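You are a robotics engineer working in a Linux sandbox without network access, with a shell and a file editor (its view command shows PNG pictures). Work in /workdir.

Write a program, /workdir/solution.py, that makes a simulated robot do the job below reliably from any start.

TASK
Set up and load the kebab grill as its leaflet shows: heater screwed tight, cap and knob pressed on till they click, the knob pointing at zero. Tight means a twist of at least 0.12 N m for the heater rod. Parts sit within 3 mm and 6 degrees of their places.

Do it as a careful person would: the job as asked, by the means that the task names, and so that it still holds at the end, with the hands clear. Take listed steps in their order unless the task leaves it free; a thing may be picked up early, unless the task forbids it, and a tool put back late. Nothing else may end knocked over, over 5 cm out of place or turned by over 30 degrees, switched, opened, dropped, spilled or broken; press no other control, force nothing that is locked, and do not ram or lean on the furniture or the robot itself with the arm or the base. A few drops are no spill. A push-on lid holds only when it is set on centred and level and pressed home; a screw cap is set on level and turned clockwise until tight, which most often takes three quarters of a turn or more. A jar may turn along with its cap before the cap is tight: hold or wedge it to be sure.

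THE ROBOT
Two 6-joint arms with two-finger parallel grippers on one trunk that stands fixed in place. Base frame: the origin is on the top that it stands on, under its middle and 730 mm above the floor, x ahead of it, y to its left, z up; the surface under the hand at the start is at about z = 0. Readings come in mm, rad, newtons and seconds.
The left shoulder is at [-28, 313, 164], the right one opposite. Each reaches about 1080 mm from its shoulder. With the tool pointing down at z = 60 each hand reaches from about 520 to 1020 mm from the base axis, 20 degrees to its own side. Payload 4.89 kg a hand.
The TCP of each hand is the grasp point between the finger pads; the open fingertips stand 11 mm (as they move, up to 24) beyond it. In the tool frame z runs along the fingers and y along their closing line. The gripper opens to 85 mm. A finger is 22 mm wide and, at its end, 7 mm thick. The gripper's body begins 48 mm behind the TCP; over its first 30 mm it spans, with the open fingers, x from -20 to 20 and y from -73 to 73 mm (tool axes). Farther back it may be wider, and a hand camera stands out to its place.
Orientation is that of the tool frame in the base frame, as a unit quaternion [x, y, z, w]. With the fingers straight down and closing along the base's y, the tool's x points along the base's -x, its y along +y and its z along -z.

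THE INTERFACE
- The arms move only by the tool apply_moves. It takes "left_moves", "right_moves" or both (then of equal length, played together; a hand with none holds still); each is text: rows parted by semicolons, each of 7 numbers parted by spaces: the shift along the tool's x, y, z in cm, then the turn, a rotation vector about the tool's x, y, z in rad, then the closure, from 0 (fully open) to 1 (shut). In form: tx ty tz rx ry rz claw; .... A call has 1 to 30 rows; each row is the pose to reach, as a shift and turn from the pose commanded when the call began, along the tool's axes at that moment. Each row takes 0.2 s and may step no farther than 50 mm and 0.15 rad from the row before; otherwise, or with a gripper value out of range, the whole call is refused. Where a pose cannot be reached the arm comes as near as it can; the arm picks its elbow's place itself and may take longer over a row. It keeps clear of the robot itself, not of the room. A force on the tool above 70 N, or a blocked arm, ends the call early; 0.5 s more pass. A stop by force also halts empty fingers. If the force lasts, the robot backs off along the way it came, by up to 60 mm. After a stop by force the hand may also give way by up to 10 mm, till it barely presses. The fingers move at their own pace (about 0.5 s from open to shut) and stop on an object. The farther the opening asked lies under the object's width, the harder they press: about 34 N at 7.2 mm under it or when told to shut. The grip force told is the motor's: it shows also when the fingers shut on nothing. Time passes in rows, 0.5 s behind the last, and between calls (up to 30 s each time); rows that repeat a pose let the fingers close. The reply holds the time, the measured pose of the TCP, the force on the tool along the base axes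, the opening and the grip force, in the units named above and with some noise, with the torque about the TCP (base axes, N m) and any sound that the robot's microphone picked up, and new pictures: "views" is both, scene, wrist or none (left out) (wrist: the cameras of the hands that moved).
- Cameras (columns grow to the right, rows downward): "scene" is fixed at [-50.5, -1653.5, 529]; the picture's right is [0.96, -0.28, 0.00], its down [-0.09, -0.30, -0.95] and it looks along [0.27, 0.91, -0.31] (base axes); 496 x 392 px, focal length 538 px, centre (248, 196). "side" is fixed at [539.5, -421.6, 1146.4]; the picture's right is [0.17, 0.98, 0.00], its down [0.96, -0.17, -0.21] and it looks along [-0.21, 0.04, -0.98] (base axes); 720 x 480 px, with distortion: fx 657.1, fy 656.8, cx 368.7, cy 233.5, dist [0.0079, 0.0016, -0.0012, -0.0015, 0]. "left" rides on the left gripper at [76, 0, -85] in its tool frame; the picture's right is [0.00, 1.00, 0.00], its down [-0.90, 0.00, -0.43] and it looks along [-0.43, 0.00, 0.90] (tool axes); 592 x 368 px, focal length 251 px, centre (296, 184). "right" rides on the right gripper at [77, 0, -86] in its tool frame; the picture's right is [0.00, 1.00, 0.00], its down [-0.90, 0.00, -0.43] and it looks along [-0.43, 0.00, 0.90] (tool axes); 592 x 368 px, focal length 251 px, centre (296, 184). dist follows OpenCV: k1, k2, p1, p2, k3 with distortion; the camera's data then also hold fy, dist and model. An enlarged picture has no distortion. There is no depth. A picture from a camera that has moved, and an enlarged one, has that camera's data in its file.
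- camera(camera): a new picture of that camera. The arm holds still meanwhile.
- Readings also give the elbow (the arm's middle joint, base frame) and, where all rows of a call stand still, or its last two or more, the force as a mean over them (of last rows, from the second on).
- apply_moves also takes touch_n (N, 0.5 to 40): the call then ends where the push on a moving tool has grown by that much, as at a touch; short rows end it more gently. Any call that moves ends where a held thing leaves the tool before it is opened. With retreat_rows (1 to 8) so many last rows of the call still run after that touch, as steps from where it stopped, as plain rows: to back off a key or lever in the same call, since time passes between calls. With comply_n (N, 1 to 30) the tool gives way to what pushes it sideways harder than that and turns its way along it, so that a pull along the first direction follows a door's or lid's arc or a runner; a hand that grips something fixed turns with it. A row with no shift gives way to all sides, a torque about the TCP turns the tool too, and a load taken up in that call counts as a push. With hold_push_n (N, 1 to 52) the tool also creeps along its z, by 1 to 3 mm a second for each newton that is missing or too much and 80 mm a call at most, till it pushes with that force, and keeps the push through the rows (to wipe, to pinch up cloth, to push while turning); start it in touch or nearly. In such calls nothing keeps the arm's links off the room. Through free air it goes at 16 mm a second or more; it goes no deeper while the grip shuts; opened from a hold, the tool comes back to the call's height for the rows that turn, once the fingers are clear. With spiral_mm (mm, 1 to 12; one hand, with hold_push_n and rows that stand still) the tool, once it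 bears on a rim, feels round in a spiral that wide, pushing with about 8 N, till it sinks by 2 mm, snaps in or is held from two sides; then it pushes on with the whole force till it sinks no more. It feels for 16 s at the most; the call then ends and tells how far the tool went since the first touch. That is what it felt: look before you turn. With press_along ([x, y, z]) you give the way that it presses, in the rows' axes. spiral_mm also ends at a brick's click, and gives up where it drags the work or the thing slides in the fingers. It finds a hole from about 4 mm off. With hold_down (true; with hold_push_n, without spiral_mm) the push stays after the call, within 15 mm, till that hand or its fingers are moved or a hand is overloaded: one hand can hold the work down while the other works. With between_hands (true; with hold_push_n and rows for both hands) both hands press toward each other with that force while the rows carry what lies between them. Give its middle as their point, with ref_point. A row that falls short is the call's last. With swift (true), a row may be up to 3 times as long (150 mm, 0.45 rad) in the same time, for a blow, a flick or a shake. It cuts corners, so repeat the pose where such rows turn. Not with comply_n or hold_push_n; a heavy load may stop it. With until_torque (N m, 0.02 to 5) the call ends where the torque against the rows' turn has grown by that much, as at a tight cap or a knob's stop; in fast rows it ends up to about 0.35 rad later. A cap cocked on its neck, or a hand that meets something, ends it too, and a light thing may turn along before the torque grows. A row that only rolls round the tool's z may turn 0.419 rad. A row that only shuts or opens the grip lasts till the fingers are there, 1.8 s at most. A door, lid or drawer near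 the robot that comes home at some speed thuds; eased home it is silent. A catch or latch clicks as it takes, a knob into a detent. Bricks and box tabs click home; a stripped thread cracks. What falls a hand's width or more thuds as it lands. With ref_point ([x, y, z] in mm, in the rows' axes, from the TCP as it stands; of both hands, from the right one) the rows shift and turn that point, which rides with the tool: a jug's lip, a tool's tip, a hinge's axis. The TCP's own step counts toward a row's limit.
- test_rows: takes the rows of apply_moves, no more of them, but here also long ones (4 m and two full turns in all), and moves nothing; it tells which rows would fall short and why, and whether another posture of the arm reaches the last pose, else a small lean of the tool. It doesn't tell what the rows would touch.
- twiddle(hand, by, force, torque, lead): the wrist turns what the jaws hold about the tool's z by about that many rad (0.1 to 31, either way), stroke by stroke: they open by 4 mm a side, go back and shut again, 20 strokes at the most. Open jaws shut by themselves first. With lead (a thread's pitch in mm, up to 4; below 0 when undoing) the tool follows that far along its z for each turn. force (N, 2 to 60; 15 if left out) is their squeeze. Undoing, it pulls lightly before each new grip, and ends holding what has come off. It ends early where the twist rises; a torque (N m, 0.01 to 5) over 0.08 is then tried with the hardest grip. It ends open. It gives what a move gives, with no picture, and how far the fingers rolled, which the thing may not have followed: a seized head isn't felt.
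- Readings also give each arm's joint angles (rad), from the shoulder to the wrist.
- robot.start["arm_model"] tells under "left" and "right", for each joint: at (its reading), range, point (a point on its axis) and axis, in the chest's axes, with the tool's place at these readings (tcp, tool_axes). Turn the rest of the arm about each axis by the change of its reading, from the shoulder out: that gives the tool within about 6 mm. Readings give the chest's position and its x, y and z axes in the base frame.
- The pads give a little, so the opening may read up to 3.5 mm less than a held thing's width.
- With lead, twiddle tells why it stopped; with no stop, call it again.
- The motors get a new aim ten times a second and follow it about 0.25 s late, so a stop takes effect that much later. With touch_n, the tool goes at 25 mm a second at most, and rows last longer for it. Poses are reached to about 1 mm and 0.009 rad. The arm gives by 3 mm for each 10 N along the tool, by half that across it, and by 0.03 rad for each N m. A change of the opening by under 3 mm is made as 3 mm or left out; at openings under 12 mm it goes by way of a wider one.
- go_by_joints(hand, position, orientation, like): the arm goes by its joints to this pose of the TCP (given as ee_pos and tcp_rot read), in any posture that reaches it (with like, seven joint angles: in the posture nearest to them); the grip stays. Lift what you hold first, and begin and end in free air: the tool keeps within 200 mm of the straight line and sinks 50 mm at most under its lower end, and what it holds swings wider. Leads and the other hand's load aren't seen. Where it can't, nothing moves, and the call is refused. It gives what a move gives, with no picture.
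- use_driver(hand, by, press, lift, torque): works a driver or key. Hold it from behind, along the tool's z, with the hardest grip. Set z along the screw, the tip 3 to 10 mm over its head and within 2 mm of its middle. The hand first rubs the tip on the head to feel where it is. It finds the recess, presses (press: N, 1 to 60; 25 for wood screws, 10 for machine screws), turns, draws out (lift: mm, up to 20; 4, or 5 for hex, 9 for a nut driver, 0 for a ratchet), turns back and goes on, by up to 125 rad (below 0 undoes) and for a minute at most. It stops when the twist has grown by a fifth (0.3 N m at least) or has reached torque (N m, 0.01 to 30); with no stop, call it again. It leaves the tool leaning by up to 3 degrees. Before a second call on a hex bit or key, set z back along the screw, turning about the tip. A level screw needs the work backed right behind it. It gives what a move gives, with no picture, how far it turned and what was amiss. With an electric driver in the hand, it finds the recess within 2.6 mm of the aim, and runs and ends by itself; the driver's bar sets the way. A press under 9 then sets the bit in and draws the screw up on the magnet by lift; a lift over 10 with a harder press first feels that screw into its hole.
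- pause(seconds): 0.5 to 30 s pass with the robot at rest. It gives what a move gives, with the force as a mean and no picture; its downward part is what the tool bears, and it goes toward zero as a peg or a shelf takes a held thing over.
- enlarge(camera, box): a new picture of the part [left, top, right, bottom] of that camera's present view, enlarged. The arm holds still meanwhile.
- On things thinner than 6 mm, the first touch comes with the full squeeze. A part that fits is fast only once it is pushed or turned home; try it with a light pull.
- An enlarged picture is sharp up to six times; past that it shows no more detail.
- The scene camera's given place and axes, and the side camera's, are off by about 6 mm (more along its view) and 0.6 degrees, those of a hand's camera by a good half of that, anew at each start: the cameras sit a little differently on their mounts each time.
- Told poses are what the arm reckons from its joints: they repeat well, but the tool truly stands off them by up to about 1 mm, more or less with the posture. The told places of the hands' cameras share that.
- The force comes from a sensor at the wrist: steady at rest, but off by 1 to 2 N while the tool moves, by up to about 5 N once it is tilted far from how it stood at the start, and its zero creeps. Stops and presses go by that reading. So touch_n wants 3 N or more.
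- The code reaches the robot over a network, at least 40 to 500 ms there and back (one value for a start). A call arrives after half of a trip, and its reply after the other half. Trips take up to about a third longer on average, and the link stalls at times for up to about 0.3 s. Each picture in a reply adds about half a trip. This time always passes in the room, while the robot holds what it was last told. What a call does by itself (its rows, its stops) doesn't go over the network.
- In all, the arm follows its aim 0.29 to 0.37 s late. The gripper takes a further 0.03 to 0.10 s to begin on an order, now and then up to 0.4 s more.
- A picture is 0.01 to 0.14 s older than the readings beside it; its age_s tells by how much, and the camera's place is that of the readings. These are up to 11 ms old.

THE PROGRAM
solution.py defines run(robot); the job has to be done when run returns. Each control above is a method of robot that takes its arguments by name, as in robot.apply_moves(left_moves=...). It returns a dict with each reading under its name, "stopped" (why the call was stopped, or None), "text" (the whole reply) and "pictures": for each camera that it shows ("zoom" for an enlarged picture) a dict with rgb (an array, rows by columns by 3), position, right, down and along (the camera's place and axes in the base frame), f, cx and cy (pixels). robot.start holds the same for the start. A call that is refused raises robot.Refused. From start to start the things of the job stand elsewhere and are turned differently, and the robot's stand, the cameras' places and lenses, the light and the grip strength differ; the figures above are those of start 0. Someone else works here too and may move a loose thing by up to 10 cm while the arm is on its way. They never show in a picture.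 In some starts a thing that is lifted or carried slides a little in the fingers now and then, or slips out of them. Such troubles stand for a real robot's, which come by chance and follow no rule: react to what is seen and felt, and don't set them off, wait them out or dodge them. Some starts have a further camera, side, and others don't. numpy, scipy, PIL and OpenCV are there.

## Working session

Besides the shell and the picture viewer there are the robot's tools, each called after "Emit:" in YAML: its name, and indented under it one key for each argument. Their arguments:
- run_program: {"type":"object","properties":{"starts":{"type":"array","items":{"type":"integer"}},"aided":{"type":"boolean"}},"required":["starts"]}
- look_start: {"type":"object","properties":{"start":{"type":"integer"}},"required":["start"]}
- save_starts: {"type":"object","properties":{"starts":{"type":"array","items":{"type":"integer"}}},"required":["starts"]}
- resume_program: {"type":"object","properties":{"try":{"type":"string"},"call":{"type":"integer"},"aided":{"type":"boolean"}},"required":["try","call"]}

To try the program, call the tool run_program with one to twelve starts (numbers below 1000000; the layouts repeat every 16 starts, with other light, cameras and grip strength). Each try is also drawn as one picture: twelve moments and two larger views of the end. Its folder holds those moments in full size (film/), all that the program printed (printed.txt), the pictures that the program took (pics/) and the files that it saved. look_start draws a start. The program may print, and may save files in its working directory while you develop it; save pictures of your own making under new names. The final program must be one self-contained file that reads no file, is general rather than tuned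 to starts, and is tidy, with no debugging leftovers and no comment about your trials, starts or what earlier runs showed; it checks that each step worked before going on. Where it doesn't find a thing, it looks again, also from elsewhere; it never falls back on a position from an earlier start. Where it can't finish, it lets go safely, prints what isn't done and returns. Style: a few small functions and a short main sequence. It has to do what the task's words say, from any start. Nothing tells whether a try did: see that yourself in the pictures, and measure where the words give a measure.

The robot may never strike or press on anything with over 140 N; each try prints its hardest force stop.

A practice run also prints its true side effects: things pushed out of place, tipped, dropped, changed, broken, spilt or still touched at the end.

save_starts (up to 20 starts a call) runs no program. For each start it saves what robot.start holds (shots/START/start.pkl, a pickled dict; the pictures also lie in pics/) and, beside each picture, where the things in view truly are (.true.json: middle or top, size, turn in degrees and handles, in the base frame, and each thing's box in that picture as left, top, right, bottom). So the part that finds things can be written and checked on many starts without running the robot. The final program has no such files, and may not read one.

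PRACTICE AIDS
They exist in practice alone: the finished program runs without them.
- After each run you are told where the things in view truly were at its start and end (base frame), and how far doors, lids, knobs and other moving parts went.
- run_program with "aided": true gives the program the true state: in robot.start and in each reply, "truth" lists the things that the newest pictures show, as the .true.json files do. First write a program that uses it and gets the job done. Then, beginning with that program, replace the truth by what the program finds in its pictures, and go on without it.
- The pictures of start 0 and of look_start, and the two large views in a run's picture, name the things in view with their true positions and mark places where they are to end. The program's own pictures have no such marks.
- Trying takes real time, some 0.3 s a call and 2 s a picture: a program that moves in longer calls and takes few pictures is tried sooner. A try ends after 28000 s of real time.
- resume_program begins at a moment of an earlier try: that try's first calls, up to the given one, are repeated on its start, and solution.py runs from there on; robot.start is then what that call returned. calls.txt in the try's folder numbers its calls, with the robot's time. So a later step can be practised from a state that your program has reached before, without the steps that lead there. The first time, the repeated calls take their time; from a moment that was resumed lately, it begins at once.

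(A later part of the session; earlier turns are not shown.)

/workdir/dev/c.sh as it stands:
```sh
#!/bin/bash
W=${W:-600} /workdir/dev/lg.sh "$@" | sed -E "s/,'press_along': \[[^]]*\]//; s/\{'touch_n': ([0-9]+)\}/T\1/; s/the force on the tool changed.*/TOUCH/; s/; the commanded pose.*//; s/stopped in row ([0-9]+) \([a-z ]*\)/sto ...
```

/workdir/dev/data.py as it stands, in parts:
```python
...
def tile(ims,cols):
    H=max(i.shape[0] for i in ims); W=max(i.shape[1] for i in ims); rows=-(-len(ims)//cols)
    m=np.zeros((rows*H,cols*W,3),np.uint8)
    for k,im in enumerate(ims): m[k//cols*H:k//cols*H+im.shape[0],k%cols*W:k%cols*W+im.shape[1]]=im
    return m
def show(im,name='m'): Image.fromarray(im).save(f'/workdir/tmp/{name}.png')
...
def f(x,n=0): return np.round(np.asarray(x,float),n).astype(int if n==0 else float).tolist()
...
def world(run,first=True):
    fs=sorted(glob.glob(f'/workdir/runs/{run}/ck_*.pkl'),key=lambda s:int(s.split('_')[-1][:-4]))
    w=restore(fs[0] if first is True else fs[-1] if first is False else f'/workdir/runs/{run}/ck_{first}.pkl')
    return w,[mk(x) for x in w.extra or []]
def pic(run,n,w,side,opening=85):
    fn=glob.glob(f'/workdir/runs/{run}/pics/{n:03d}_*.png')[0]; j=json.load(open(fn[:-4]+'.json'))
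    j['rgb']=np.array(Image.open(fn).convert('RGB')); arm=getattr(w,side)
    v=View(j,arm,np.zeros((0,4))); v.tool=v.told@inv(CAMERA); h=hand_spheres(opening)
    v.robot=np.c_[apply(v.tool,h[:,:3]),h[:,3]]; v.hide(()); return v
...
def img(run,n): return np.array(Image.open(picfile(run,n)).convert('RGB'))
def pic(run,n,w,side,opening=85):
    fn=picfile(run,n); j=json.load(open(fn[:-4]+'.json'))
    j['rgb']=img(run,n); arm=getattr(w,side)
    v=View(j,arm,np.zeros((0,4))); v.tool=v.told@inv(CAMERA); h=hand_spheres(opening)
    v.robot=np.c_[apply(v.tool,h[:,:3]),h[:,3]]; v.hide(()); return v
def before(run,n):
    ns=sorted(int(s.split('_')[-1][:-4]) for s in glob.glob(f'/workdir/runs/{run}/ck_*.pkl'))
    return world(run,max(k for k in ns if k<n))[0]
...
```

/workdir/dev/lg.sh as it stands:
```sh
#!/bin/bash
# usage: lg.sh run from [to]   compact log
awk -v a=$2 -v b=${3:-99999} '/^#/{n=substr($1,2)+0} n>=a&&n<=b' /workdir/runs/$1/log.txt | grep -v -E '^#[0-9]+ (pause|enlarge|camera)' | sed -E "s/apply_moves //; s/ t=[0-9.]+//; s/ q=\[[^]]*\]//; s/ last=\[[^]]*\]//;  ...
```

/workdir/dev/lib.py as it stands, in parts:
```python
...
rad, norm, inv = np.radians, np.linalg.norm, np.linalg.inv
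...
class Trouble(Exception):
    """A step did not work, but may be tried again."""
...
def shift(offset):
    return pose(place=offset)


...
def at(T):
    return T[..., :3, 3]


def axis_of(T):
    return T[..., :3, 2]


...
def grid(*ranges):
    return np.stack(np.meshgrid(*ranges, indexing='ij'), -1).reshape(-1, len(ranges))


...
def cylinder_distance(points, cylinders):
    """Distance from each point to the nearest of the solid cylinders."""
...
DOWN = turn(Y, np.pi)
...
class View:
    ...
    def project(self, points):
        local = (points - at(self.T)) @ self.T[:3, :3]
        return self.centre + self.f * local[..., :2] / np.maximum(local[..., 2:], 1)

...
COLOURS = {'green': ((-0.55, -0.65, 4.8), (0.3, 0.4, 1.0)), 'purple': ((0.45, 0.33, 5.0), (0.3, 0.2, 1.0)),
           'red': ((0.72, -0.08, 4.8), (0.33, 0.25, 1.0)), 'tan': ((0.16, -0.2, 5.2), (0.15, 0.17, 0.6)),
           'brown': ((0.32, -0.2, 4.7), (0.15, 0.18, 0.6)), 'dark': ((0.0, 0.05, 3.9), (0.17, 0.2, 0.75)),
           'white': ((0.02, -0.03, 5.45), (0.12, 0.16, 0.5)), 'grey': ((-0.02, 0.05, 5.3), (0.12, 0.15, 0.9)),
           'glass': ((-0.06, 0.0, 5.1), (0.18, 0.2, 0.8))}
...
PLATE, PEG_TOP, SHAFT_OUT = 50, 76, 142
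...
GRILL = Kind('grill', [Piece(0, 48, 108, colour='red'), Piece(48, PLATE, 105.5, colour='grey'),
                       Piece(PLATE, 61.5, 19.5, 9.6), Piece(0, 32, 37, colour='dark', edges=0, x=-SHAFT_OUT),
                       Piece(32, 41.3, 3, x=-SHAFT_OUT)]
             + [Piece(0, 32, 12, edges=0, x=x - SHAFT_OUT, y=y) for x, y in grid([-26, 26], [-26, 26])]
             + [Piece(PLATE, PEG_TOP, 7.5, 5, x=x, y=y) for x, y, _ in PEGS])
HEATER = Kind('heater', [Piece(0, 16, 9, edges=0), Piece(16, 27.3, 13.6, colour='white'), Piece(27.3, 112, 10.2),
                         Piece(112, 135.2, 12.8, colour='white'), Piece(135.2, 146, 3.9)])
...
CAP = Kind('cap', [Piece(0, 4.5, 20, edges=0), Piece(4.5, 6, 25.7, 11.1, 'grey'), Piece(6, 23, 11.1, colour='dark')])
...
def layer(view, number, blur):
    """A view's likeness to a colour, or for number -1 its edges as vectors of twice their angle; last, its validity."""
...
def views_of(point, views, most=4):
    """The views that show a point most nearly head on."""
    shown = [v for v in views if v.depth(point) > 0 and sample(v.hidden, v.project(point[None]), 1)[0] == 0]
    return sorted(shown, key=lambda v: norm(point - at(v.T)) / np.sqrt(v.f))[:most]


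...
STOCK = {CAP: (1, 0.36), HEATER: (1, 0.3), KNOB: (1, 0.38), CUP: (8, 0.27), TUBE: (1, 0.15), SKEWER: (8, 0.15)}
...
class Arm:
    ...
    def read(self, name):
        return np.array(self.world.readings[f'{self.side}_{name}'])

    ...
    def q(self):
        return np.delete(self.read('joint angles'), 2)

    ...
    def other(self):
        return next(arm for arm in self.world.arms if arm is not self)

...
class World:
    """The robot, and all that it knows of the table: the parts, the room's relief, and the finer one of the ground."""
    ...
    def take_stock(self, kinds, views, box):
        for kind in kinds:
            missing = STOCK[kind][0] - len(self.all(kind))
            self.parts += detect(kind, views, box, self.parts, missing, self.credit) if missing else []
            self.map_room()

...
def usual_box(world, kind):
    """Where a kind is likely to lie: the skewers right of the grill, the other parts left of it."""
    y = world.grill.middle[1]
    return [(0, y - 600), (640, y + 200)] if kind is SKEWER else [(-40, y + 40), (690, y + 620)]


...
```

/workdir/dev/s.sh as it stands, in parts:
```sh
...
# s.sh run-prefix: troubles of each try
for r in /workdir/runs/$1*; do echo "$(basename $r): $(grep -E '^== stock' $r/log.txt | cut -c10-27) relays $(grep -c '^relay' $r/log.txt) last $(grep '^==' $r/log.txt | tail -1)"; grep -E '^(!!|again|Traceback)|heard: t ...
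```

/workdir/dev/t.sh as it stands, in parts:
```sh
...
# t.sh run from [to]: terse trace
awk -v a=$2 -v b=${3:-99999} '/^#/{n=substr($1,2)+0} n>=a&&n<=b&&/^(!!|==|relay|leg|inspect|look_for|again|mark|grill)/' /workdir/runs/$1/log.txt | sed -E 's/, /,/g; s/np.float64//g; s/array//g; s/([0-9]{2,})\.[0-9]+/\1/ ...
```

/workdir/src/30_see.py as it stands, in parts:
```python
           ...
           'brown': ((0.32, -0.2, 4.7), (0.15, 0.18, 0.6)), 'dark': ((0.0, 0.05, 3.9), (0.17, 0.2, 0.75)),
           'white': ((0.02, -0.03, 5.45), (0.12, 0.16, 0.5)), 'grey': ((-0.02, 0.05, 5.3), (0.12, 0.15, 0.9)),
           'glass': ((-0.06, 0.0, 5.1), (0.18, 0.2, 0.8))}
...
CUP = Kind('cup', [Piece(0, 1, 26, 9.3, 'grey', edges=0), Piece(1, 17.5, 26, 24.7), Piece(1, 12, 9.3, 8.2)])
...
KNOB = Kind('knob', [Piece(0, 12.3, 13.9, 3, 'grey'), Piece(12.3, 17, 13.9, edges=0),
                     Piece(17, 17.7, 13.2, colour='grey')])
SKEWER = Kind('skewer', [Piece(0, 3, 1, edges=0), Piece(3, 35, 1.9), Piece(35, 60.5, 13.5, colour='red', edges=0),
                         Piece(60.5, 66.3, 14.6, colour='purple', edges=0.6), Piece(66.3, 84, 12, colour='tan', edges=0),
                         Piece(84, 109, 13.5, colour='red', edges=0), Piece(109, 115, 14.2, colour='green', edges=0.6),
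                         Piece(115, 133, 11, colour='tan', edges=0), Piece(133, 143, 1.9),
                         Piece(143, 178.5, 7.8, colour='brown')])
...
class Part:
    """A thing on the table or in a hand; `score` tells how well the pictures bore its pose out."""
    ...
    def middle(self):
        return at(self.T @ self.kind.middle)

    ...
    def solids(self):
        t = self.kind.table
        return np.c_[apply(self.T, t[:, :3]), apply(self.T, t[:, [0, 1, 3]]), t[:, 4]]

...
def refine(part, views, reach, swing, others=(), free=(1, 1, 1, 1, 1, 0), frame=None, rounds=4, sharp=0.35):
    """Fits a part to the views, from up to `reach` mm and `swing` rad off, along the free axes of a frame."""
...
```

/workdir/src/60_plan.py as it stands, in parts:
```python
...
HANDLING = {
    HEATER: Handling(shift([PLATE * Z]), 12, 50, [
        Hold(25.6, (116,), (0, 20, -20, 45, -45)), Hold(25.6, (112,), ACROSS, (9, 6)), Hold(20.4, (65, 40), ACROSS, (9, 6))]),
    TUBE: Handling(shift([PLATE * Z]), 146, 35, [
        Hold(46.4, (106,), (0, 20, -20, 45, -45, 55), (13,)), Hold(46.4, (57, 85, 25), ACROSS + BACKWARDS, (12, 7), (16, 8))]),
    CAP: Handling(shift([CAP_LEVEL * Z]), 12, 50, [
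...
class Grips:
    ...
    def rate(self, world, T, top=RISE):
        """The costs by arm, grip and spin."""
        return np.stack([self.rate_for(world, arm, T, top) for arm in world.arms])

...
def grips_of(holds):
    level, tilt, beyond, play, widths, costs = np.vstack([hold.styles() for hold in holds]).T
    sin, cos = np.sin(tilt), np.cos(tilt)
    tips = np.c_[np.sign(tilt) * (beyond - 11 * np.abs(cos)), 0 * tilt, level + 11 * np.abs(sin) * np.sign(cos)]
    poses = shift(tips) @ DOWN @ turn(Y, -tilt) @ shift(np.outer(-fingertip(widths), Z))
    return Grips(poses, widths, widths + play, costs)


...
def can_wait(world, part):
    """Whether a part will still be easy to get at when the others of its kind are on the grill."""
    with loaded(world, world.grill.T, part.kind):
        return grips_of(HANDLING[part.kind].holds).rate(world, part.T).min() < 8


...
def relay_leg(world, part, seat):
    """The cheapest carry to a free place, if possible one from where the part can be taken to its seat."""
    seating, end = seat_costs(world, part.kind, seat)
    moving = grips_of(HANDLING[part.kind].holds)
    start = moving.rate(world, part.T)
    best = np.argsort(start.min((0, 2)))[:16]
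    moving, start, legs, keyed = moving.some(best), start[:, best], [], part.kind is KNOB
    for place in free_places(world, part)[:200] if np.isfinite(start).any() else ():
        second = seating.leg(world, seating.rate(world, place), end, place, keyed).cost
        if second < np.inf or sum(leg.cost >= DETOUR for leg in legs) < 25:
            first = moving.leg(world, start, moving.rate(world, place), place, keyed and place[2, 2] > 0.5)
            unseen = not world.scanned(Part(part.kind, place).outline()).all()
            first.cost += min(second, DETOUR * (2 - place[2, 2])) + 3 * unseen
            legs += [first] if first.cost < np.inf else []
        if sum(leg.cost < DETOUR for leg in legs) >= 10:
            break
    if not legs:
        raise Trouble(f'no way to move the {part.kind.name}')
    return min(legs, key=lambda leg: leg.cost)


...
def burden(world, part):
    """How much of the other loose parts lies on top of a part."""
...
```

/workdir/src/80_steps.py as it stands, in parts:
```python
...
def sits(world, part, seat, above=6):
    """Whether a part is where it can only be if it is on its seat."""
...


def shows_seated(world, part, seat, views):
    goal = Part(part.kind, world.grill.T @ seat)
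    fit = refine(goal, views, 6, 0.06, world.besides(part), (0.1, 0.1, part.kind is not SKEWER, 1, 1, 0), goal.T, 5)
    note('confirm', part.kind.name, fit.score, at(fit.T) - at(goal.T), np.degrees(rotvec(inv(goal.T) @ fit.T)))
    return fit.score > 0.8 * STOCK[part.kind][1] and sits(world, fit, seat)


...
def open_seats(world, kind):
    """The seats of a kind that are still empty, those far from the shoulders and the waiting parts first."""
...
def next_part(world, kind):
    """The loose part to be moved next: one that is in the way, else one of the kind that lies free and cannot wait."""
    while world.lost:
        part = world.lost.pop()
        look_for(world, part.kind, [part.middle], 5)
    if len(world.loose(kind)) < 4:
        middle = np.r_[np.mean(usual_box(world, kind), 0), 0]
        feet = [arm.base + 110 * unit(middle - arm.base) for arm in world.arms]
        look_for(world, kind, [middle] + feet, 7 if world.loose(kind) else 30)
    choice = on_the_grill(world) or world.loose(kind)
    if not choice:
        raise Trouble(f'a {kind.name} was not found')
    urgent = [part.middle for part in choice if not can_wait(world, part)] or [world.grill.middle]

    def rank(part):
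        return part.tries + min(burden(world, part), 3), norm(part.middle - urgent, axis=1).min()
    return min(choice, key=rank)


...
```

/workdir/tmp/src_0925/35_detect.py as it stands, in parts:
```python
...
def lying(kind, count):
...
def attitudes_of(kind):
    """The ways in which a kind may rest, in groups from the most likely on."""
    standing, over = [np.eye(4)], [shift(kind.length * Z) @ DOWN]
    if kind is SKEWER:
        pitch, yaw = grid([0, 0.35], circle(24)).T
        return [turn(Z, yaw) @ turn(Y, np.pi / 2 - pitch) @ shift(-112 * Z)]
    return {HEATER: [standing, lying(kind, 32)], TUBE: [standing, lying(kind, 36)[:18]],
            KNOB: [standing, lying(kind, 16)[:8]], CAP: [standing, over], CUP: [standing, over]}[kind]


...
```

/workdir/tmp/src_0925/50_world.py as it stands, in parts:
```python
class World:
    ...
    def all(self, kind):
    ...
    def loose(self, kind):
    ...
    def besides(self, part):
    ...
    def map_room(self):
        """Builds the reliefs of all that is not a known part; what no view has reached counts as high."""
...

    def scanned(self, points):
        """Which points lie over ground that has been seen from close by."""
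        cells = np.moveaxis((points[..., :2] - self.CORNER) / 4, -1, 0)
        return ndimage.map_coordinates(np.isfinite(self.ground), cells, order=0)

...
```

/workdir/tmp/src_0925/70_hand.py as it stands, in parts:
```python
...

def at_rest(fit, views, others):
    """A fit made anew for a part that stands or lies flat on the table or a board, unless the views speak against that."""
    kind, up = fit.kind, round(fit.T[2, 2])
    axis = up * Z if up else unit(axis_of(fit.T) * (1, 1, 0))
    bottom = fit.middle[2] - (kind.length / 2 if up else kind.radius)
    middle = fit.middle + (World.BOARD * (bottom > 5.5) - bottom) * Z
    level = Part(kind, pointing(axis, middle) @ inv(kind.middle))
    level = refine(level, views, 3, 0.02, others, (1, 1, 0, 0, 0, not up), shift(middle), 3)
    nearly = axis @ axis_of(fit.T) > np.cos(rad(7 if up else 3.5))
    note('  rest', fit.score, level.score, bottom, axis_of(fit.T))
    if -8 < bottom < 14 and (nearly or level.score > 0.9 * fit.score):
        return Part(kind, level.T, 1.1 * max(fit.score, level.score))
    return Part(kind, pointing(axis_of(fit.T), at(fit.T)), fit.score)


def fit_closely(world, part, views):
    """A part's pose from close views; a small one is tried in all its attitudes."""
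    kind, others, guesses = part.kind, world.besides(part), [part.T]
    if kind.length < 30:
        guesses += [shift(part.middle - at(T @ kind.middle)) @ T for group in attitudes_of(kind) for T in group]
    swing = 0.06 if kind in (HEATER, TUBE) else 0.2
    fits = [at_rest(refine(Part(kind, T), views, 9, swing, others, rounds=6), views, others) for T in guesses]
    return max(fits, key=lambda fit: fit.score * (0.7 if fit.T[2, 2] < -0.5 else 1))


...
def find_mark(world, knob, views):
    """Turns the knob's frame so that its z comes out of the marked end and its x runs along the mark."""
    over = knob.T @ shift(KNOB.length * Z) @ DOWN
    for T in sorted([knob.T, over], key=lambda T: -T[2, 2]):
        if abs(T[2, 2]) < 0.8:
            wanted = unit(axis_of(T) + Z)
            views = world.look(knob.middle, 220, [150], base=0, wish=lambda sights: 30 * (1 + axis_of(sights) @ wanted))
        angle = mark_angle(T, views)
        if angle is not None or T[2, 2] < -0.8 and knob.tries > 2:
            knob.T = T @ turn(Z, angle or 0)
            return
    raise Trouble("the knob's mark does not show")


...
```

View /workdir/tmp/m.png

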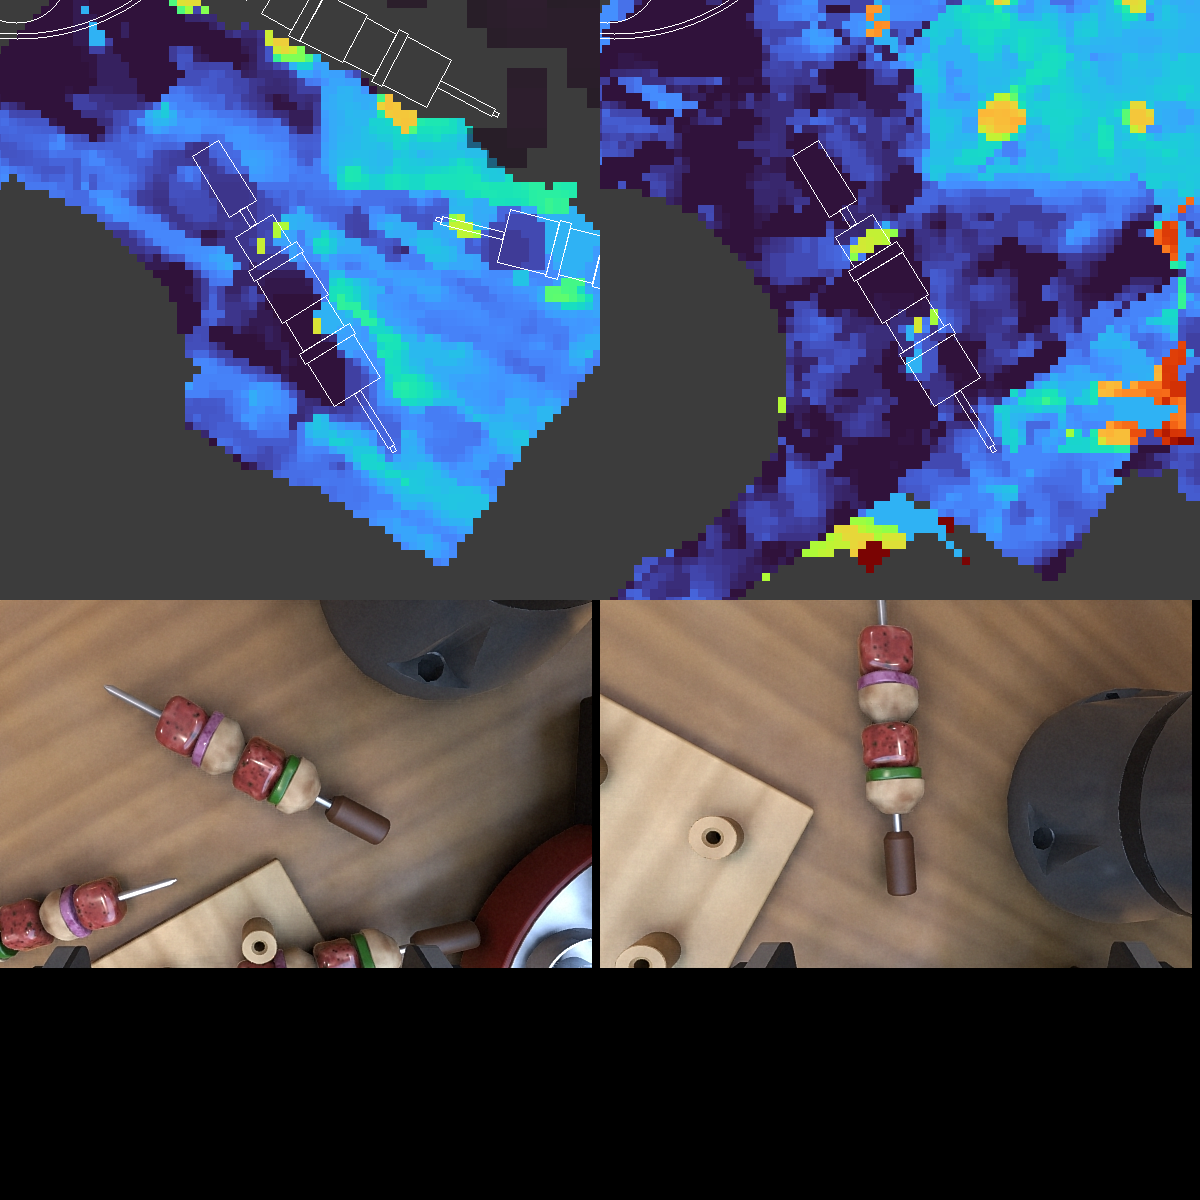

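```bash
cd /workdir; awk '/^#/{n=substr($1,2)+0} n>=1200&&n<=1400&&!/^#/&&!/rest|hand 0/{print n":"$0}' runs/045_start35/log.txt | sed -E 's/, /,/g; s/np.float64//g; s/array//g' | cut -c1-130 | tr '\n' ';'; echo; for a in "045_start42 699" "045_start42 716" "045_start56 710" "045_start41 915" "045_start35 1066" "045_start35 1150" "044_start39 754" "044_start32 756"; do set -- $a; echo "$1: $(C=200 dev/c.sh $1 $(($2-3)) $2 | grep -E '^(#|check)' | tail -3 | sed -E 's/ M=\[[^]]*\]//; s/ g=.* \|//; s/(left|right) //' | tr '\n' ' ')"; done
cat > dev/_a.py <<'E'
from why import *
run='045_start35'
show(tile([img(run,n) for n in (1222,1229,1250,1261,1274,1284)],2))
E
cd dev; python3 _a.py
```

```text
1201:inspect knob [483.44,-328.61,0.0] [0.0,0.0,1.0] 0.94 moved 2.12;1201:leg 8.32 right [0.18,0.68,-0.71] 44.0;1205:check knob 0.73 [-0.02,0.76,0.0];1212:!! 1212 the knob is not in the hand;1212:== knob 1 1212 2418;1218:grill 0.43 [-0.33,0.3,-0.0] 0.22;1224:look_for knob [483.28,-327.7,0.0] [(([ 510.,-340.,   6.]),([-0.26, 0.2 , 0.94]),(0.8872638468391759))];1230:inspect knob [506.2,-337.36,10.0] [0.0,0.0,1.0] 0.87 moved 4.74;1230:!! 1230 the knob's mark does not show;1230:== knob 1 1230 2442;1234:grill 0.45 [-0.23,0.16,0.0] 0.15;1240:inspect knob [508.92,-339.85,5.42] [-0.2,0.2,0.96] 0.82 moved 5.08;1240:!! 1240 the knob's mark does not show;1240:== knob 1 1240 2456;1244:grill 0.43 [-0.04,0.28,-0.0] 0.09;1257:inspect knob [509.25,-334.03,4.62] [-0.22,-0.23,0.95] 0.83 moved 2.21;1257:leg inf left [0.0,0.0,-1.0] 44.0;1257:relay 207.21 right [-0.0,-0.71,0.71] [404.42,-276.69,23.9] [-0.5,-0.87,0.0];1262:check knob 0.14 [-2.22,2.62,0.0];1262:!! 1262 the knob has been moved;1262:== knob 1 1262 2563;1267:grill 0.44 [-0.15,0.48,-0.0] 0.12;1281:inspect knob [504.04,-340.43,3.78] [0.17,0.22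,0.96] 0.78 moved 3.11;1281:leg inf left [0.0,0.0,-1.0] 44.0;1281:relay 204.08 right [-0.18,0.68,0.71] [434.42,-216.69,23.9] [-0.5,-0.87,0.0];1285:check knob 0.14 [-2.05,3.01,0.0];1285:!! 1285 the knob has been moved;1285:== knob 1 1285 2666;1290:grill 0.46 [-0.07,0.21,0.0] 0.09;1303:inspect knob [510.51,-336.74,4.82] [-0.32,-0.03,0.95] 0.81 moved 2.77;1303:leg inf left [0.0,0.0,-1.0] 44.0;1303:relay 204.17 right [0.18,-0.68,0.71] [404.42,-216.69,23.9] [-0.5,-0.87,0.0];1307:check knob 0.16 [1.91,2.92,0.0];1307:!! 1307 the knob has been moved;1307:== knob 1 1307 2765;1312:grill 0.44 [-0.19,0.34,-0.0] 0.1;1324:inspect knob [506.09,-337.38,10.0] [0.0,0.0,1.0] 0.85 moved 5.88;1324:leg inf left [0.0,0.0,-1.0] 44.0;1324:relay 203.44 right [0.5,-0.5,0.71] [404.42,-276.69,23.9] [-0.5,-0.87,0.0];1328:check knob 0.18 [1.46,-3.21,0.0];1328:!! 1328 the knob has been moved;1328:== knob 1 1328 2878;1333:grill 0.44 [-0.1,0.25,0.0] 0.1;1345:inspect knob [506.79,-340.61,4.04] [-0.03,0.25,0.97] 0.77 moved 6.35;1345:leg inf left [0.0,0.0,-1.0] 44.0;1345:relay 204.88 right [-0.61,0.35,0.71] [482.34,-189.93,13.9] [0.87,-0.5,0.0];1350:check knob 0.57 [-0.8,-0.44,0.0];1371:inspect knob [490.86,-184.34,13.9] [0.8,-0.6,0.0] 0.5 moved 8.9;1377:leg 15.49 right [0.22,0.84,-0.5] 44.0;1384:check knob 0.41 [-0.6,0.15,0.0];1398:line_up knob grill 0.3 [1.77,2.69,0.0];
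045_start42: check skewer 0.36 [0.3,-1.02,0.0] #698 T6 rows=11 p=[229.1,-596.7,60.1] F=[-2.0,0.3,1.4] o=34.4 g=0.0 #699 T4 rows=10 p=[228.6,-596.2,56.5] F=[-2.6,-0.1,1.3] o=34.4 stop4: TOUCH 
045_start42: check skewer 0.33 [-0.46,-0.85,0.0] #715 T6 rows=11 p=[275.1,-585.9,63.0] F=[-2.3,-0.1,0.7] o=30.4 g=0.0 #716 T4 rows=11 p=[275.7,-584.6,50.5] F=[-1.8,-0.3,0.6] o=30.4 stop9: TOUCH 
045_start56: check skewer 0.34 [-0.19,0.21,0.0] #709 T6 rows=12 p=[295.0,-631.6,57.0] F=[-0.9,-0.1,-0.4] o=41.2 g=0.0 #710 T4 rows=10 p=[295.0,-631.5,55.9] F=[-1.0,-0.1,0.3] o=41.2 stop3: TOUCH 
045_start41: check skewer 0.34 [-0.56,0.03,0.0] #914 T6 rows=11 p=[339.8,-840.7,58.4] F=[1.7,0.9,2.0] o=30.4 g=0.0 #915 T4 rows=11 p=[339.2,-840.5,42.8] F=[2.0,1.1,1.3] o=30.4 stop11: TOUCH 
045_start35: check skewer 0.3 [-0.83,0.24,0.0] #1065 T6 rows=11 p=[268.1,-896.0,49.0] F=[-0.7,-2.9,3.8] o=30.4 g=0.2 #1066 T4 rows=11 p=[268.0,-896.8,42.4] F=[-0.7,-1.9,3.0] o=30.4 stop6: TOUCH 
045_start35: check skewer 0.3 [-1.93,1.06,0.0] #1149 T6 rows=11 p=[267.4,-897.2,48.1] F=[-0.7,-2.2,3.3] o=30.1 g=0.0 #1150 T4 rows=10 p=[268.2,-896.3,42.0] F=[-0.7,-2.2,2.8] o=30.1 stop6: TOUCH 
044_start39: check skewer 0.35 [-0.64,0.4,0.0] #753 T6 rows=12 p=[401.2,-802.7,48.5] F=[-0.3,-0.4,-3.0] o=29.5 g=0.2 #754 T4 rows=11 p=[401.5,-802.1,35.6] F=[-0.3,-0.3,-1.9] o=29.5 stop10: TOUCH 
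044_start32: check skewer 0.38 [-1.32,-0.19,0.0] #755 T6 rows=12 p=[239.6,-281.6,46.6] F=[-1.0,-1.6,0.6] o=30.4 g=0.0 #756 T4 rows=11 p=[239.0,-282.4,33.9] F=[-1.1,-1.3,1.3] o=30.4 stop10: TOUCH 
```

View /workdir/tmp/m.png

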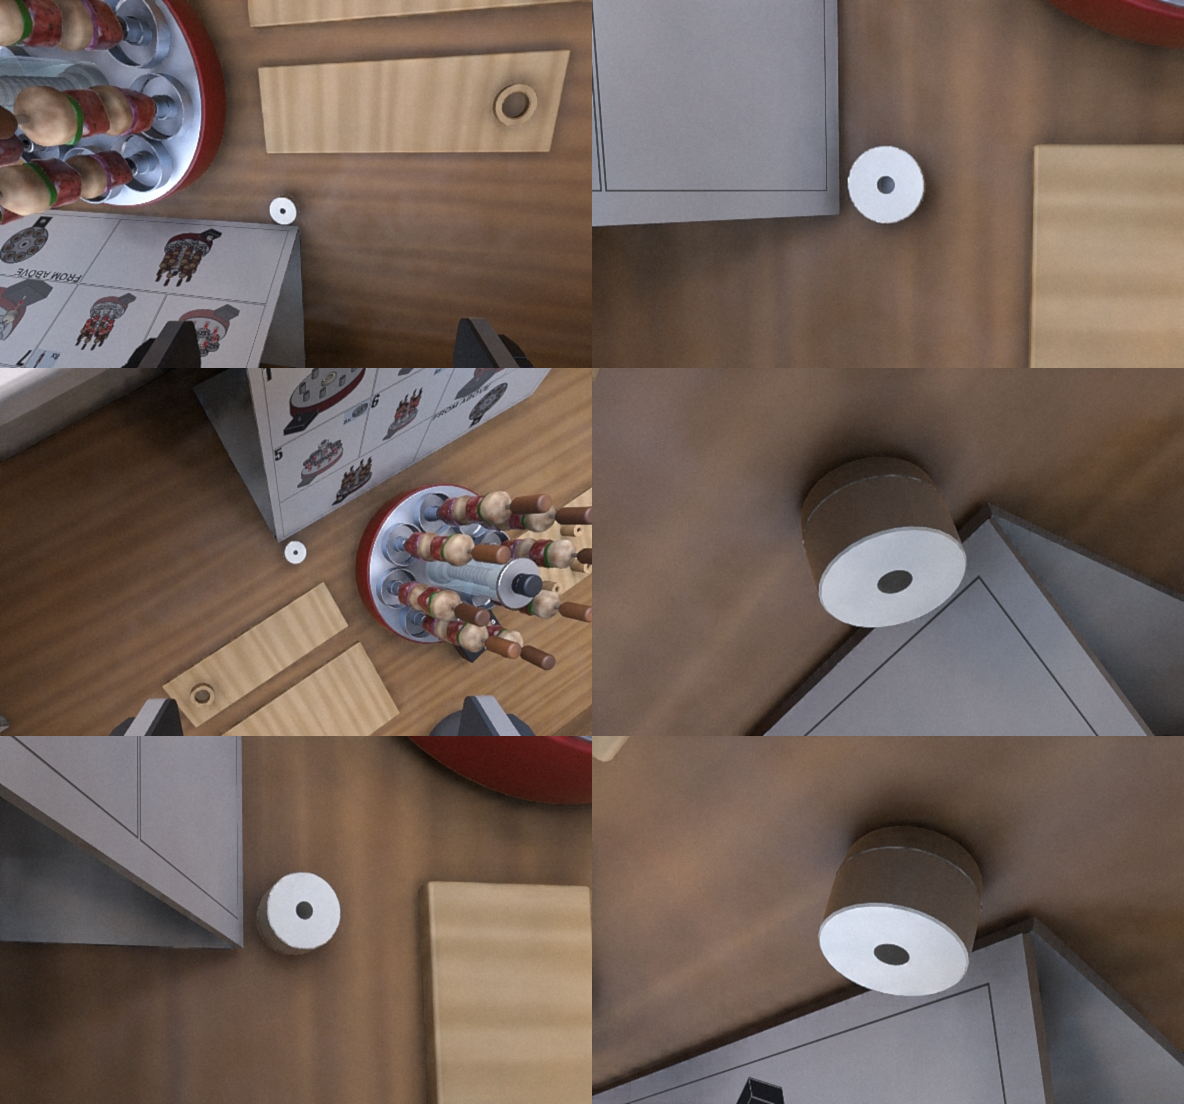

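```bash
cd /workdir; cat > dev/ed.py <<'E'
def sub(p,*pairs):
    p='/workdir/src/'+p; s=open(p).read()
    for old,new in pairs:
        assert s.count(old)==1,(p,old,s.count(old))
        s=s.replace(old,new)
    open(p,'w').write(s)
E
cd dev; python3 - <<'E'
from ed import sub
sub('30_see.py',("'grey': ((-0.02, 0.05, 5.3), (0.12, 0.15, 0.9))","'grey': ((-0.07, 0.11, 5.3), (0.16, 0.19, 0.9))"))
sub('35_detect.py',("KNOB: [standing, lying(kind, 16)[:8]]","KNOB: [standing, lying(kind, 16)[:8], over]"))
sub('70_hand.py',('''    return max(fits, key=lambda fit: fit.score * (0.7 if fit.T[2, 2] < -0.5 else 1))
''','''    sunk = cylinder_distance(np.array([fit.middle for fit in fits]), world.grill.solids()[:2]) < 0
    over = np.array([fit.T[2, 2] < -0.5 and kind is not KNOB for fit in fits])
    return fits[np.argmax([fit.score for fit in fits] * np.select([sunk, over], [0.1, 0.7], 1))]
'''),('''T[2, 2] < -0.8 and knob.tries > 2:''','''T[2, 2] < -0.8 and (T is knob.T or knob.tries > 2):'''))
sub('50_world.py',('''    def scanned(self, points):
''','''    def doubt_ground(self, part):
        """Forgets the bumps in the ground right beside a part, as the wood's grain can feign them."""
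        places = grid(*map(np.arange, self.ground.shape), [0]) * 4 + np.r_[self.CORNER, part.middle[2]]
        near = cylinder_distance(places, part.solids()).reshape(self.ground.shape) < 25
        self.grounds[:, near] = 0
        self.map_room()

    def scanned(self, points):
'''))
sub('60_plan.py',('''    if not legs:
        raise Trouble(f'no way to move''','''    if not legs:
        world.doubt_ground(part)
        raise Trouble(f'no way to move'''))
sub('80_steps.py',('''    urgent = [part.middle for part in choice if not can_wait(world, part)] or [world.grill.middle]

    def rank(part):
        return part.tries + min(burden(world, part), 3), norm(part.middle - urgent, axis=1).min()
''','''    urgent = [part for part in choice if not can_wait(world, part)]

    def rank(part):
        delay = min(burden(world, part), 3) or -2 * (part in urgent)
        return part.tries + delay, min(norm(part.middle - other.middle) for other in urgent or [world.grill])
'''))
E
./go.sh; cat > _a.py <<'E'
from why import *
import re
def calls(run,word,most=8):
    L=open(f'/workdir/runs/{run}/log.txt').read().split('\n'); out=[]
    for i,l in enumerate(L):
        if l.startswith(word):
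            x=[x for x in L[i::-1] if re.match(r'#\d+ enlarge',x)][:2]; out.append([(int(y.split()[0][1:]),'left' if 'left' in y[:60] else 'right') for y in x])
    return out[:most]
run='045_start35'
for c in calls(run,'inspect knob',20):
    w=before(run,c[0][0]); vs=[pic(run,n,w,s) for n,s in c]
    k=(w.all(KNOB) or w.lost)[0]
    if c[0][0]==1230: k=Part(KNOB,shift([510,-340,6]))
    x=fit_closely(w,k,vs); print(c[0][0],f(at(x.T)),f(axis_of(x.T),2),round(x.score,2))
run='044_start44'
for c in calls(run,'inspect knob',20):
    w=before(run,c[0][0]); vs=[pic(run,n,w,s) for n,s in c]
    k=(w.all(KNOB) or w.lost)[0]
    x=fit_closely(w,k,vs); print(c[0][0],f(at(x.T)),f(axis_of(x.T),2),round(x.score,2))
for run in ('045_start53','045_start34','045_start41','045_start42','045_start56','044_start47'):
  for c in calls(run,'inspect knob',1):
    w=before(run,c[0][0]); vs=[pic(run,n,w,s) for n,s in c]
    k=w.all(KNOB)[0]; o=w.besides(k)
    print(run,[round(at_rest(refine(Part(KNOB,shift(k.middle-at(T@KNOB.middle))@T),vs,9,0.2,o,rounds=6),vs,o).score,2) for T in (np.eye(4),shift(KNOB.length*Z)@DOWN)])
run='045_start53'; w=before(run,394); vs=[pic(run,n,w,'left') for n in (391,393)]
k=min(w.loose(CUP),key=lambda p:norm(p.middle-w.grill.middle))
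for _ in range(3): x=fit_closely(w,k,vs); print(f(at(x.T)),f(axis_of(x.T),2),round(x.score,2))
w,_=world('045_start42',530); p=near(w,(100,-572)); t=time.time(); w.doubt_ground(p); print(time.time()-t, grips_of(HANDLING[SKEWER].holds).rate(w,p.T).min())
for kind in (CUP,SKEWER):
  sc=[]
  for run in ('045_start53','045_start34','045_start41'):
    for c in calls(run,'confirm '+kind.name,5):
        n,side=c[0]; w=before(run,n); v=pic(run,n,w,side,66 if kind is CUP else 30)
        seats=sorted([w.grill.T@s for s in open_seats(w,kind)],key=lambda T:norm(v.project(at(T@kind.middle))-[296,184]))
        for T in seats[1:3]:
            if (abs(v.project(at(T@kind.middle))-[296,184])<[290,180]).all():
                x=refine(Part(kind,T),[v],6,0.06,w.parts+[Part(kind,seats[0])],(0.1,0.1,kind is CUP,1,1,0),T,5); sc.append(round(float(x.score),2))
  print('empty',kind.name,sc)
E
python3 _a.py | sed 's/np.float64//g'; grep -h "inspect knob" ../runs/044_start44/log.txt
```

```text
1201 [483, -329, 0] [0.0, 0.0, 1.0] 0.89
1230 [506, -337, 18] [0.0, 0.0, -1.0] 0.89
1240 [507, -337, 18] [0.0, 0.0, -1.0] 0.81
1257 [506, -337, 18] [0.0, 0.0, -1.0] 0.82
1281 [506, -337, 18] [0.0, 0.0, -1.0] 0.79
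1303 [507, -337, 18] [0.0, 0.0, -1.0] 0.76
1324 [506, -337, 18] [0.0, 0.0, -1.0] 0.88
1345 [506, -337, 18] [0.0, 0.0, -1.0] 0.86
1371 [505, -338, 28] [0.0, 0.0, -1.0] 0.01
1155 [369, 232, 14] [-1.0, -0.01, 0.0] 0.44
1165 [358, 231, 5] [0.24, 0.1, 0.96] 0.38
1182 [370, 232, 14] [-1.0, 0.01, 0.0] 0.51
1211 [358, 246, 6] [0.96, 0.01, -0.3] 0.09
1234 [426, 191, 24] [0.51, 0.86, 0.0] 0.37
1264 [426, 229, 0] [0.0, 0.0, 1.0] 0.47
045_start34 [(0.73), (0.44)]
045_start41 [(0.8), (0.49)]
045_start56 [(0.81), (0.54)]
044_start47 [(0.71), (0.47)]
[397, -333, 44] [0.0, 0.07, 1.0] 0.38
[397, -332, 62] [0.02, 0.08, -1.0] 0.36
[399, -332, 46] [-0.14, 0.03, 0.99] 0.4
0.4970881938934326 6.7993921136089535
empty cup [0.05, 0.08, 0.06, 0.13, 0.07, 0.07, 0.05, 0.07, 0.07, 0.05, 0.11, 0.03, 0.1, 0.1, 0.06, 0.09]
empty skewer [0.29, 0.07, 0.36, 0.0, 0.03, 0.06, 0.0, 0.03, 0.06, 0.23, 0.06, 0.01, 0.14, 0.02, 0.07, 0.05, 0.06, 0.06]
inspect knob [358.86, 231.4, 9.65] [0.17, 0.02, 0.99] 0.45 moved 2.21
inspect knob [362.67, 231.12, 0.0] [0.0, 0.0, 1.0] 0.45 moved 9.82
inspect knob [370.32, 232.44, 13.9] [-1.0, 0.01, 0.0] 0.56 moved 5.38
inspect knob [427.79, 194.76, 17.31] [0.52, 0.83, 0.21] 0.4 moved 5.91
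inspect knob [426.2, 191.07, 23.9] [0.51, 0.86, 0.0] 0.4 moved 6.05
inspect knob [428.76, 230.6, 10.0] [0.0, 0.0, 1.0] 0.69 moved 1.11
```

```bash
cd /workdir/dev; python3 - <<'E'
from ed import sub
sub('70_hand.py',('''def at_rest(fit, views, others):
    """A fit made anew for a part that stands or lies flat on the table or a board, unless the views speak against that."""
''','''def at_rest(fit, views, others, levels):
    """A fit made anew for a part that stands or lies flat at one of these heights, unless the views speak against it."""
'''),('''    middle = fit.middle + (World.BOARD * (bottom > 5.5) - bottom) * Z
''','''    middle = fit.middle + min(np.subtract(levels, bottom), key=abs) * Z
'''),('''    if -8 < bottom < 14 and (''','''    if min(levels) - 8 < bottom < max(levels) + 4 and ('''),
('''    fits = [at_rest(refine(Part(kind, T), views, 9, swing, others, rounds=6), views, others) for T in guesses]
''','''    levels = [PLATE] if norm((part.middle - world.grill.middle)[:2]) < GRILL.radius else [0, world.BOARD]
    fits = [at_rest(refine(Part(kind, T), views, 9, swing, others, rounds=6), views, others, levels) for T in guesses]
'''))
sub('80_steps.py',("fit.score > 0.8 * STOCK[part.kind][1] and sits","fit.score > 0.6 * STOCK[part.kind][1] and sits"))
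E
./go.sh; cat > _a.py <<'E'
from why import *
run='045_start53'; w=before(run,394); vs=[pic(run,n,w,'left') for n in (391,393)]
k=min(w.loose(CUP),key=lambda p:norm(p.middle-w.grill.middle))
for _ in range(4): x=fit_closely(w,k,vs); print(f(at(x.T)),f(axis_of(x.T),2),round(x.score,2),any(sits(w,x,s) for s in open_seats(w,CUP)))
import os
for run in ['045_start53','045_start34','045_start41','045_start42','044_start44','044_start39','043_start30','044_start47','045_start35']:
    w,vs=world(run,True); old=w.parts[1:]; w.parts=[w.grill]
    for kind in list(STOCK)[:-1]: w.take_stock([kind],vs,usual_box(w,kind))
    r=[]
    for kind in list(STOCK)[:-1]:
        a=[p for p in old if p.kind is kind]; b=w.all(kind)
        same=sum(any(norm(p.middle-q.middle)<10 for q in b) for p in a)
        r.append(f'{kind.name} {same}/{len(a)}/{len(b)} {min([p.score for p in a] or [0]):.2f}>{min([p.score for p in b] or [0]):.2f}')
    print(run,*r,flush=True)
E
python3 _a.py; cd ..; for k in heater tube cap knob; do for t in inspect check; do echo -n "$t $k: "; grep -h "^$t $k" runs/04[345]*/log.txt | sed -E "s/^$t $k //; s/\[[^]]*\] //g" | awk '{print $1}' | sort -n | head -8 | tr '\n' ' '; echo; done; done
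```

```text
[396, -330, 50] [0.0, 0.0, 1.0] 0.43 True
[396, -330, 50] [0.0, 0.0, 1.0] 0.45 True
[396, -330, 50] [0.0, 0.0, 1.0] 0.43 True
[396, -330, 50] [0.0, 0.0, 1.0] 0.43 True
045_start53 cap 1/1/1 0.60>0.71 heater 1/1/1 0.53>0.53 knob 1/1/1 0.67>0.81 cup 8/8/8 0.39>0.64 tube 1/1/1 0.51>0.51
045_start34 cap 1/1/1 0.76>0.71 heater 1/1/1 0.65>0.65 knob 1/1/1 0.62>0.54 cup 8/8/8 0.53>0.49 tube 0/1/0 0.26>0.00
045_start41 cap 1/1/1 0.67>0.80 heater 1/1/1 0.39>0.39 knob 1/1/1 0.92>0.92 cup 8/8/8 0.78>0.76 tube 1/1/1 0.43>0.22
045_start42 cap 1/1/1 0.76>0.73 heater 1/1/1 0.65>0.65 knob 1/1/1 0.80>0.75 cup 8/8/8 0.52>0.51 tube 1/1/1 0.32>0.16
044_start44 cap 1/1/1 0.91>0.89 heater 1/1/1 0.60>0.60 knob 1/1/1 0.55>0.49 cup 8/8/8 0.64>0.61 tube 1/1/1 0.20>0.20
044_start39 cap 0/1/1 0.62>0.57 heater 1/1/1 0.71>0.71 knob 1/1/1 0.78>0.67 cup 7/8/8 0.75>0.54 tube 1/1/1 0.44>0.44
043_start30 cap 1/1/1 0.68>0.63 heater 1/1/1 0.63>0.63 knob 1/1/1 0.78>0.68 cup 8/8/8 0.57>0.58 tube 0/1/1 0.33>0.23
044_start47 cap 1/1/1 0.78>0.74 heater 1/1/1 0.67>0.67 knob 1/1/1 0.76>0.66 cup 8/8/8 0.66>0.62 tube 0/1/0 0.30>0.00
045_start35 cap 1/1/1 0.70>0.66 heater 1/1/1 0.67>0.67 knob 1/1/1 0.80>0.70 cup 8/8/8 0.56>0.63 tube 1/1/1 0.46>0.23
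inspect heater: 0.04 0.06 0.08 0.09 0.09 0.09 0.1 0.11 
check heater: 0.28 0.28 0.3 0.31 0.32 0.34 0.36 0.38 
inspect tube: 0.04 0.22 0.31 0.33 0.35 0.41 0.45 0.48 
check tube: 0.12 0.25 0.25 0.28 0.3 0.3 0.32 0.32 
inspect cap: 0.68 0.71 0.74 0.75 0.76 0.76 0.8 0.81 
check cap: 0.54 0.56 0.57 0.57 0.6 0.63 0.64 0.65 
inspect knob: 0.4 0.4 0.45 0.45 0.5 0.56 0.64 0.69 
check knob: 0.14 0.14 0.16 0.18 0.27 0.28 0.29 0.32 
```

```bash
cd /workdir/dev; cat > _a.py <<'E'
from why import *
run='044_start39'
new=COLOURS['grey']
for name,g in (('old',((-0.02, 0.05, 5.3), (0.12, 0.15, 0.9))),('new',new),('new',new)):
    COLOURS['grey']=g; layer.cache_clear()
    w,vs=world(run,True); old=w.parts[1:]; w.parts=[w.grill]
    for kind in (CAP,HEATER,KNOB,CUP): w.take_stock([kind],vs,usual_box(w,kind))
    print(name,[(p.kind.name,f(p.middle),round(p.T[2,2],1),round(p.score,2)) for p in w.parts if p.kind in (CAP,CUP) and not any(norm(p.middle-q.middle)<10 and q.kind is p.kind for q in old)])
print([(p.kind.name,f(p.middle),round(p.T[2,2],1),round(p.score,2)) for p in old if p.kind in (CAP,CUP)])
c=next(p for p in old if p.kind is CAP); d=w.all(CAP)[0]; ims=[]
for p in (c,d):
  for v in views_of(p.middle,vs)[:3]:
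    u=v.project(p.middle).astype(int); im=np.pad(v.rgb,((60,60),(60,60),(0,0)))[u[1]:u[1]+120,u[0]:u[0]+120]; ims.append(cv2.resize(im,None,fx=3,fy=3,interpolation=cv2.INTER_CUBIC))
show(tile(ims,3))
E
python3 _a.py | sed 's/np.float64//g'
```

```text
old []
new [('cap', [459, -45, 10], (1.0), (0.58)), ('cup', [420, -282, 11], (1.0), (0.54))]
new [('cap', [459, -45, 10], (1.0), (0.58)), ('cup', [420, -282, 11], (1.0), (0.54))]
[('cap', [419, -282, 21], (1.0), (0.62)), ('cup', [459, -45, 13], (1.0), (0.87)), ('cup', [527, -138, 12], (1.0), (0.85)), ('cup', [332, -23, 12], (1.0), (0.83)), ('cup', [332, -101, 21], (1.0), (0.8)), ('cup', [316, -199, 22], (1.0), (0.79)), ('cup', [331, -343, 20], (1.0), (0.78)), ('cup', [210, -141, 20], (1.0), (0.75)), ('cup', [235, -328, 17], (1.0), (0.75))]
```

View /workdir/tmp/m.png

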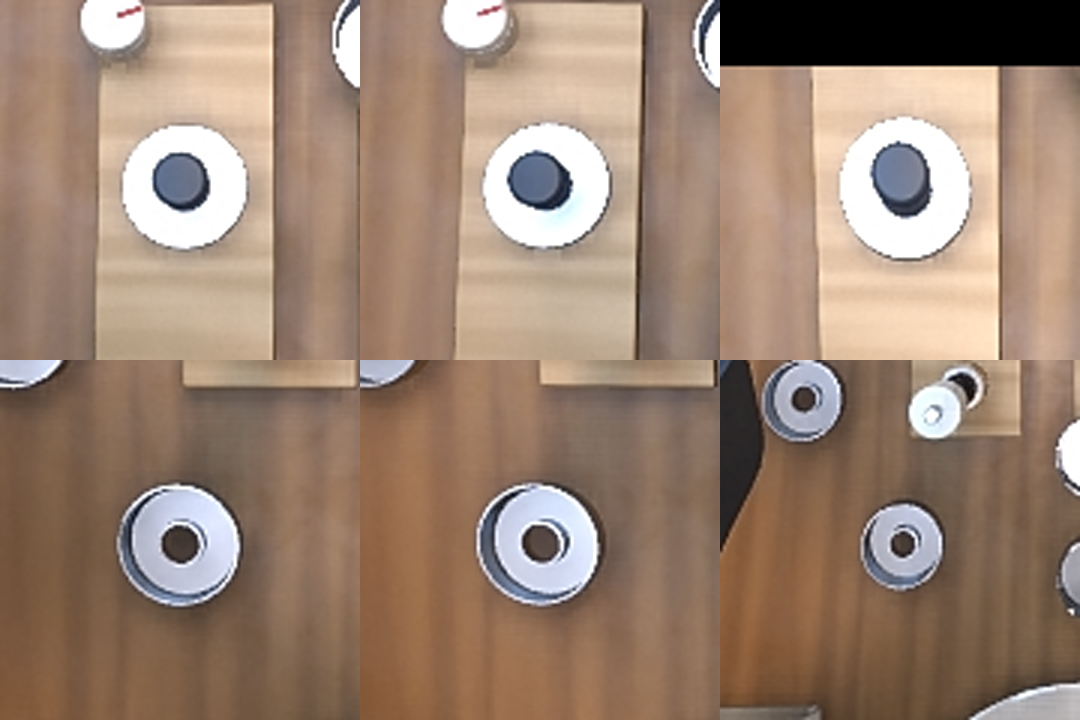

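```bash
cd /workdir/dev; cat > _a.py <<'E'
from why import *
import os
for run in sorted(os.listdir('/workdir/runs')):
    if run[:3] not in('043','044','045') : continue
    w,vs=world(run,True); r=[]
    for p in w.all(CAP)+w.all(CUP):
        near=views_of(p.middle,vs); T=shift(at(p.T))
        if p.T[2,2]<0: T=p.T
        a=refine(Part(CAP,T),near,9,0.08); b=refine(Part(CUP,a.T),near,9,0.08)
        r.append((a.score,b.score,a.score*min(1,a.score/b.score),a.score**2/b.score))
    r=np.array(r); k=1+r[1:,2].argmax(); print(run,'cap',f(r[0],2),'cup',f(r[k],2),'max raw',round(r[1:,0].max(),2),flush=True)
E
python3 _a.py | sed 's/np.float64//g'
```

```text
043_start23 cap [0.65, 0.61, 0.65, 0.7] cup [0.49, 0.76, 0.32, 0.32] max raw 0.49
043_start24 cap [0.93, 0.64, 0.93, 1.34] cup [0.54, 0.8, 0.37, 0.37] max raw 0.54
043_start28 cap [0.94, 0.68, 0.94, 1.29] cup [0.52, 0.83, 0.33, 0.33] max raw 0.52
043_start29 cap [0.79, 0.7, 0.79, 0.89] cup [0.57, 0.85, 0.39, 0.39] max raw 0.57
043_start30 cap [0.63, 0.52, 0.63, 0.78] cup [0.46, 0.77, 0.28, 0.28] max raw 0.46
043_start31 cap [0.77, 0.65, 0.77, 0.91] cup [0.4, 0.69, 0.23, 0.23] max raw 0.4
044_start32 cap [0.71, 0.62, 0.71, 0.82] cup [0.54, 0.84, 0.35, 0.35] max raw 0.54
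044_start37 cap [0.81, 0.69, 0.81, 0.96] cup [0.63, 0.91, 0.44, 0.44] max raw 0.63
044_start39 cap [0.57, 0.53, 0.57, 0.61] cup [0.58, 0.86, 0.39, 0.39] max raw 0.58
044_start40 cap [0.91, 0.71, 0.91, 1.15] cup [0.6, 0.89, 0.41, 0.41] max raw 0.6
044_start44 cap [0.89, 0.66, 0.89, 1.21] cup [0.37, 0.62, 0.23, 0.23] max raw 0.39
044_start47 cap [0.74, 0.68, 0.74, 0.82] cup [0.52, 0.84, 0.33, 0.33] max raw 0.52
045_start34 cap [0.71, 0.58, 0.71, 0.87] cup [0.38, 0.61, 0.23, 0.23] max raw 0.38
045_start35 cap [0.66, 0.61, 0.66, 0.72] cup [0.54, 0.86, 0.34, 0.34] max raw 0.54
045_start41 cap [0.8, 0.78, 0.8, 0.82] cup [0.62, 0.83, 0.47, 0.47] max raw 0.62
045_start42 cap [0.73, 0.63, 0.73, 0.86] cup [0.57, 0.86, 0.38, 0.38] max raw 0.57
045_start53 cap [0.71, 0.66, 0.71, 0.75] cup [0.56, 0.84, 0.38, 0.38] max raw 0.56
045_start56 cap [0.89, 0.74, 0.89, 1.07] cup [0.52, 0.8, 0.34, 0.34] max raw 0.52
```

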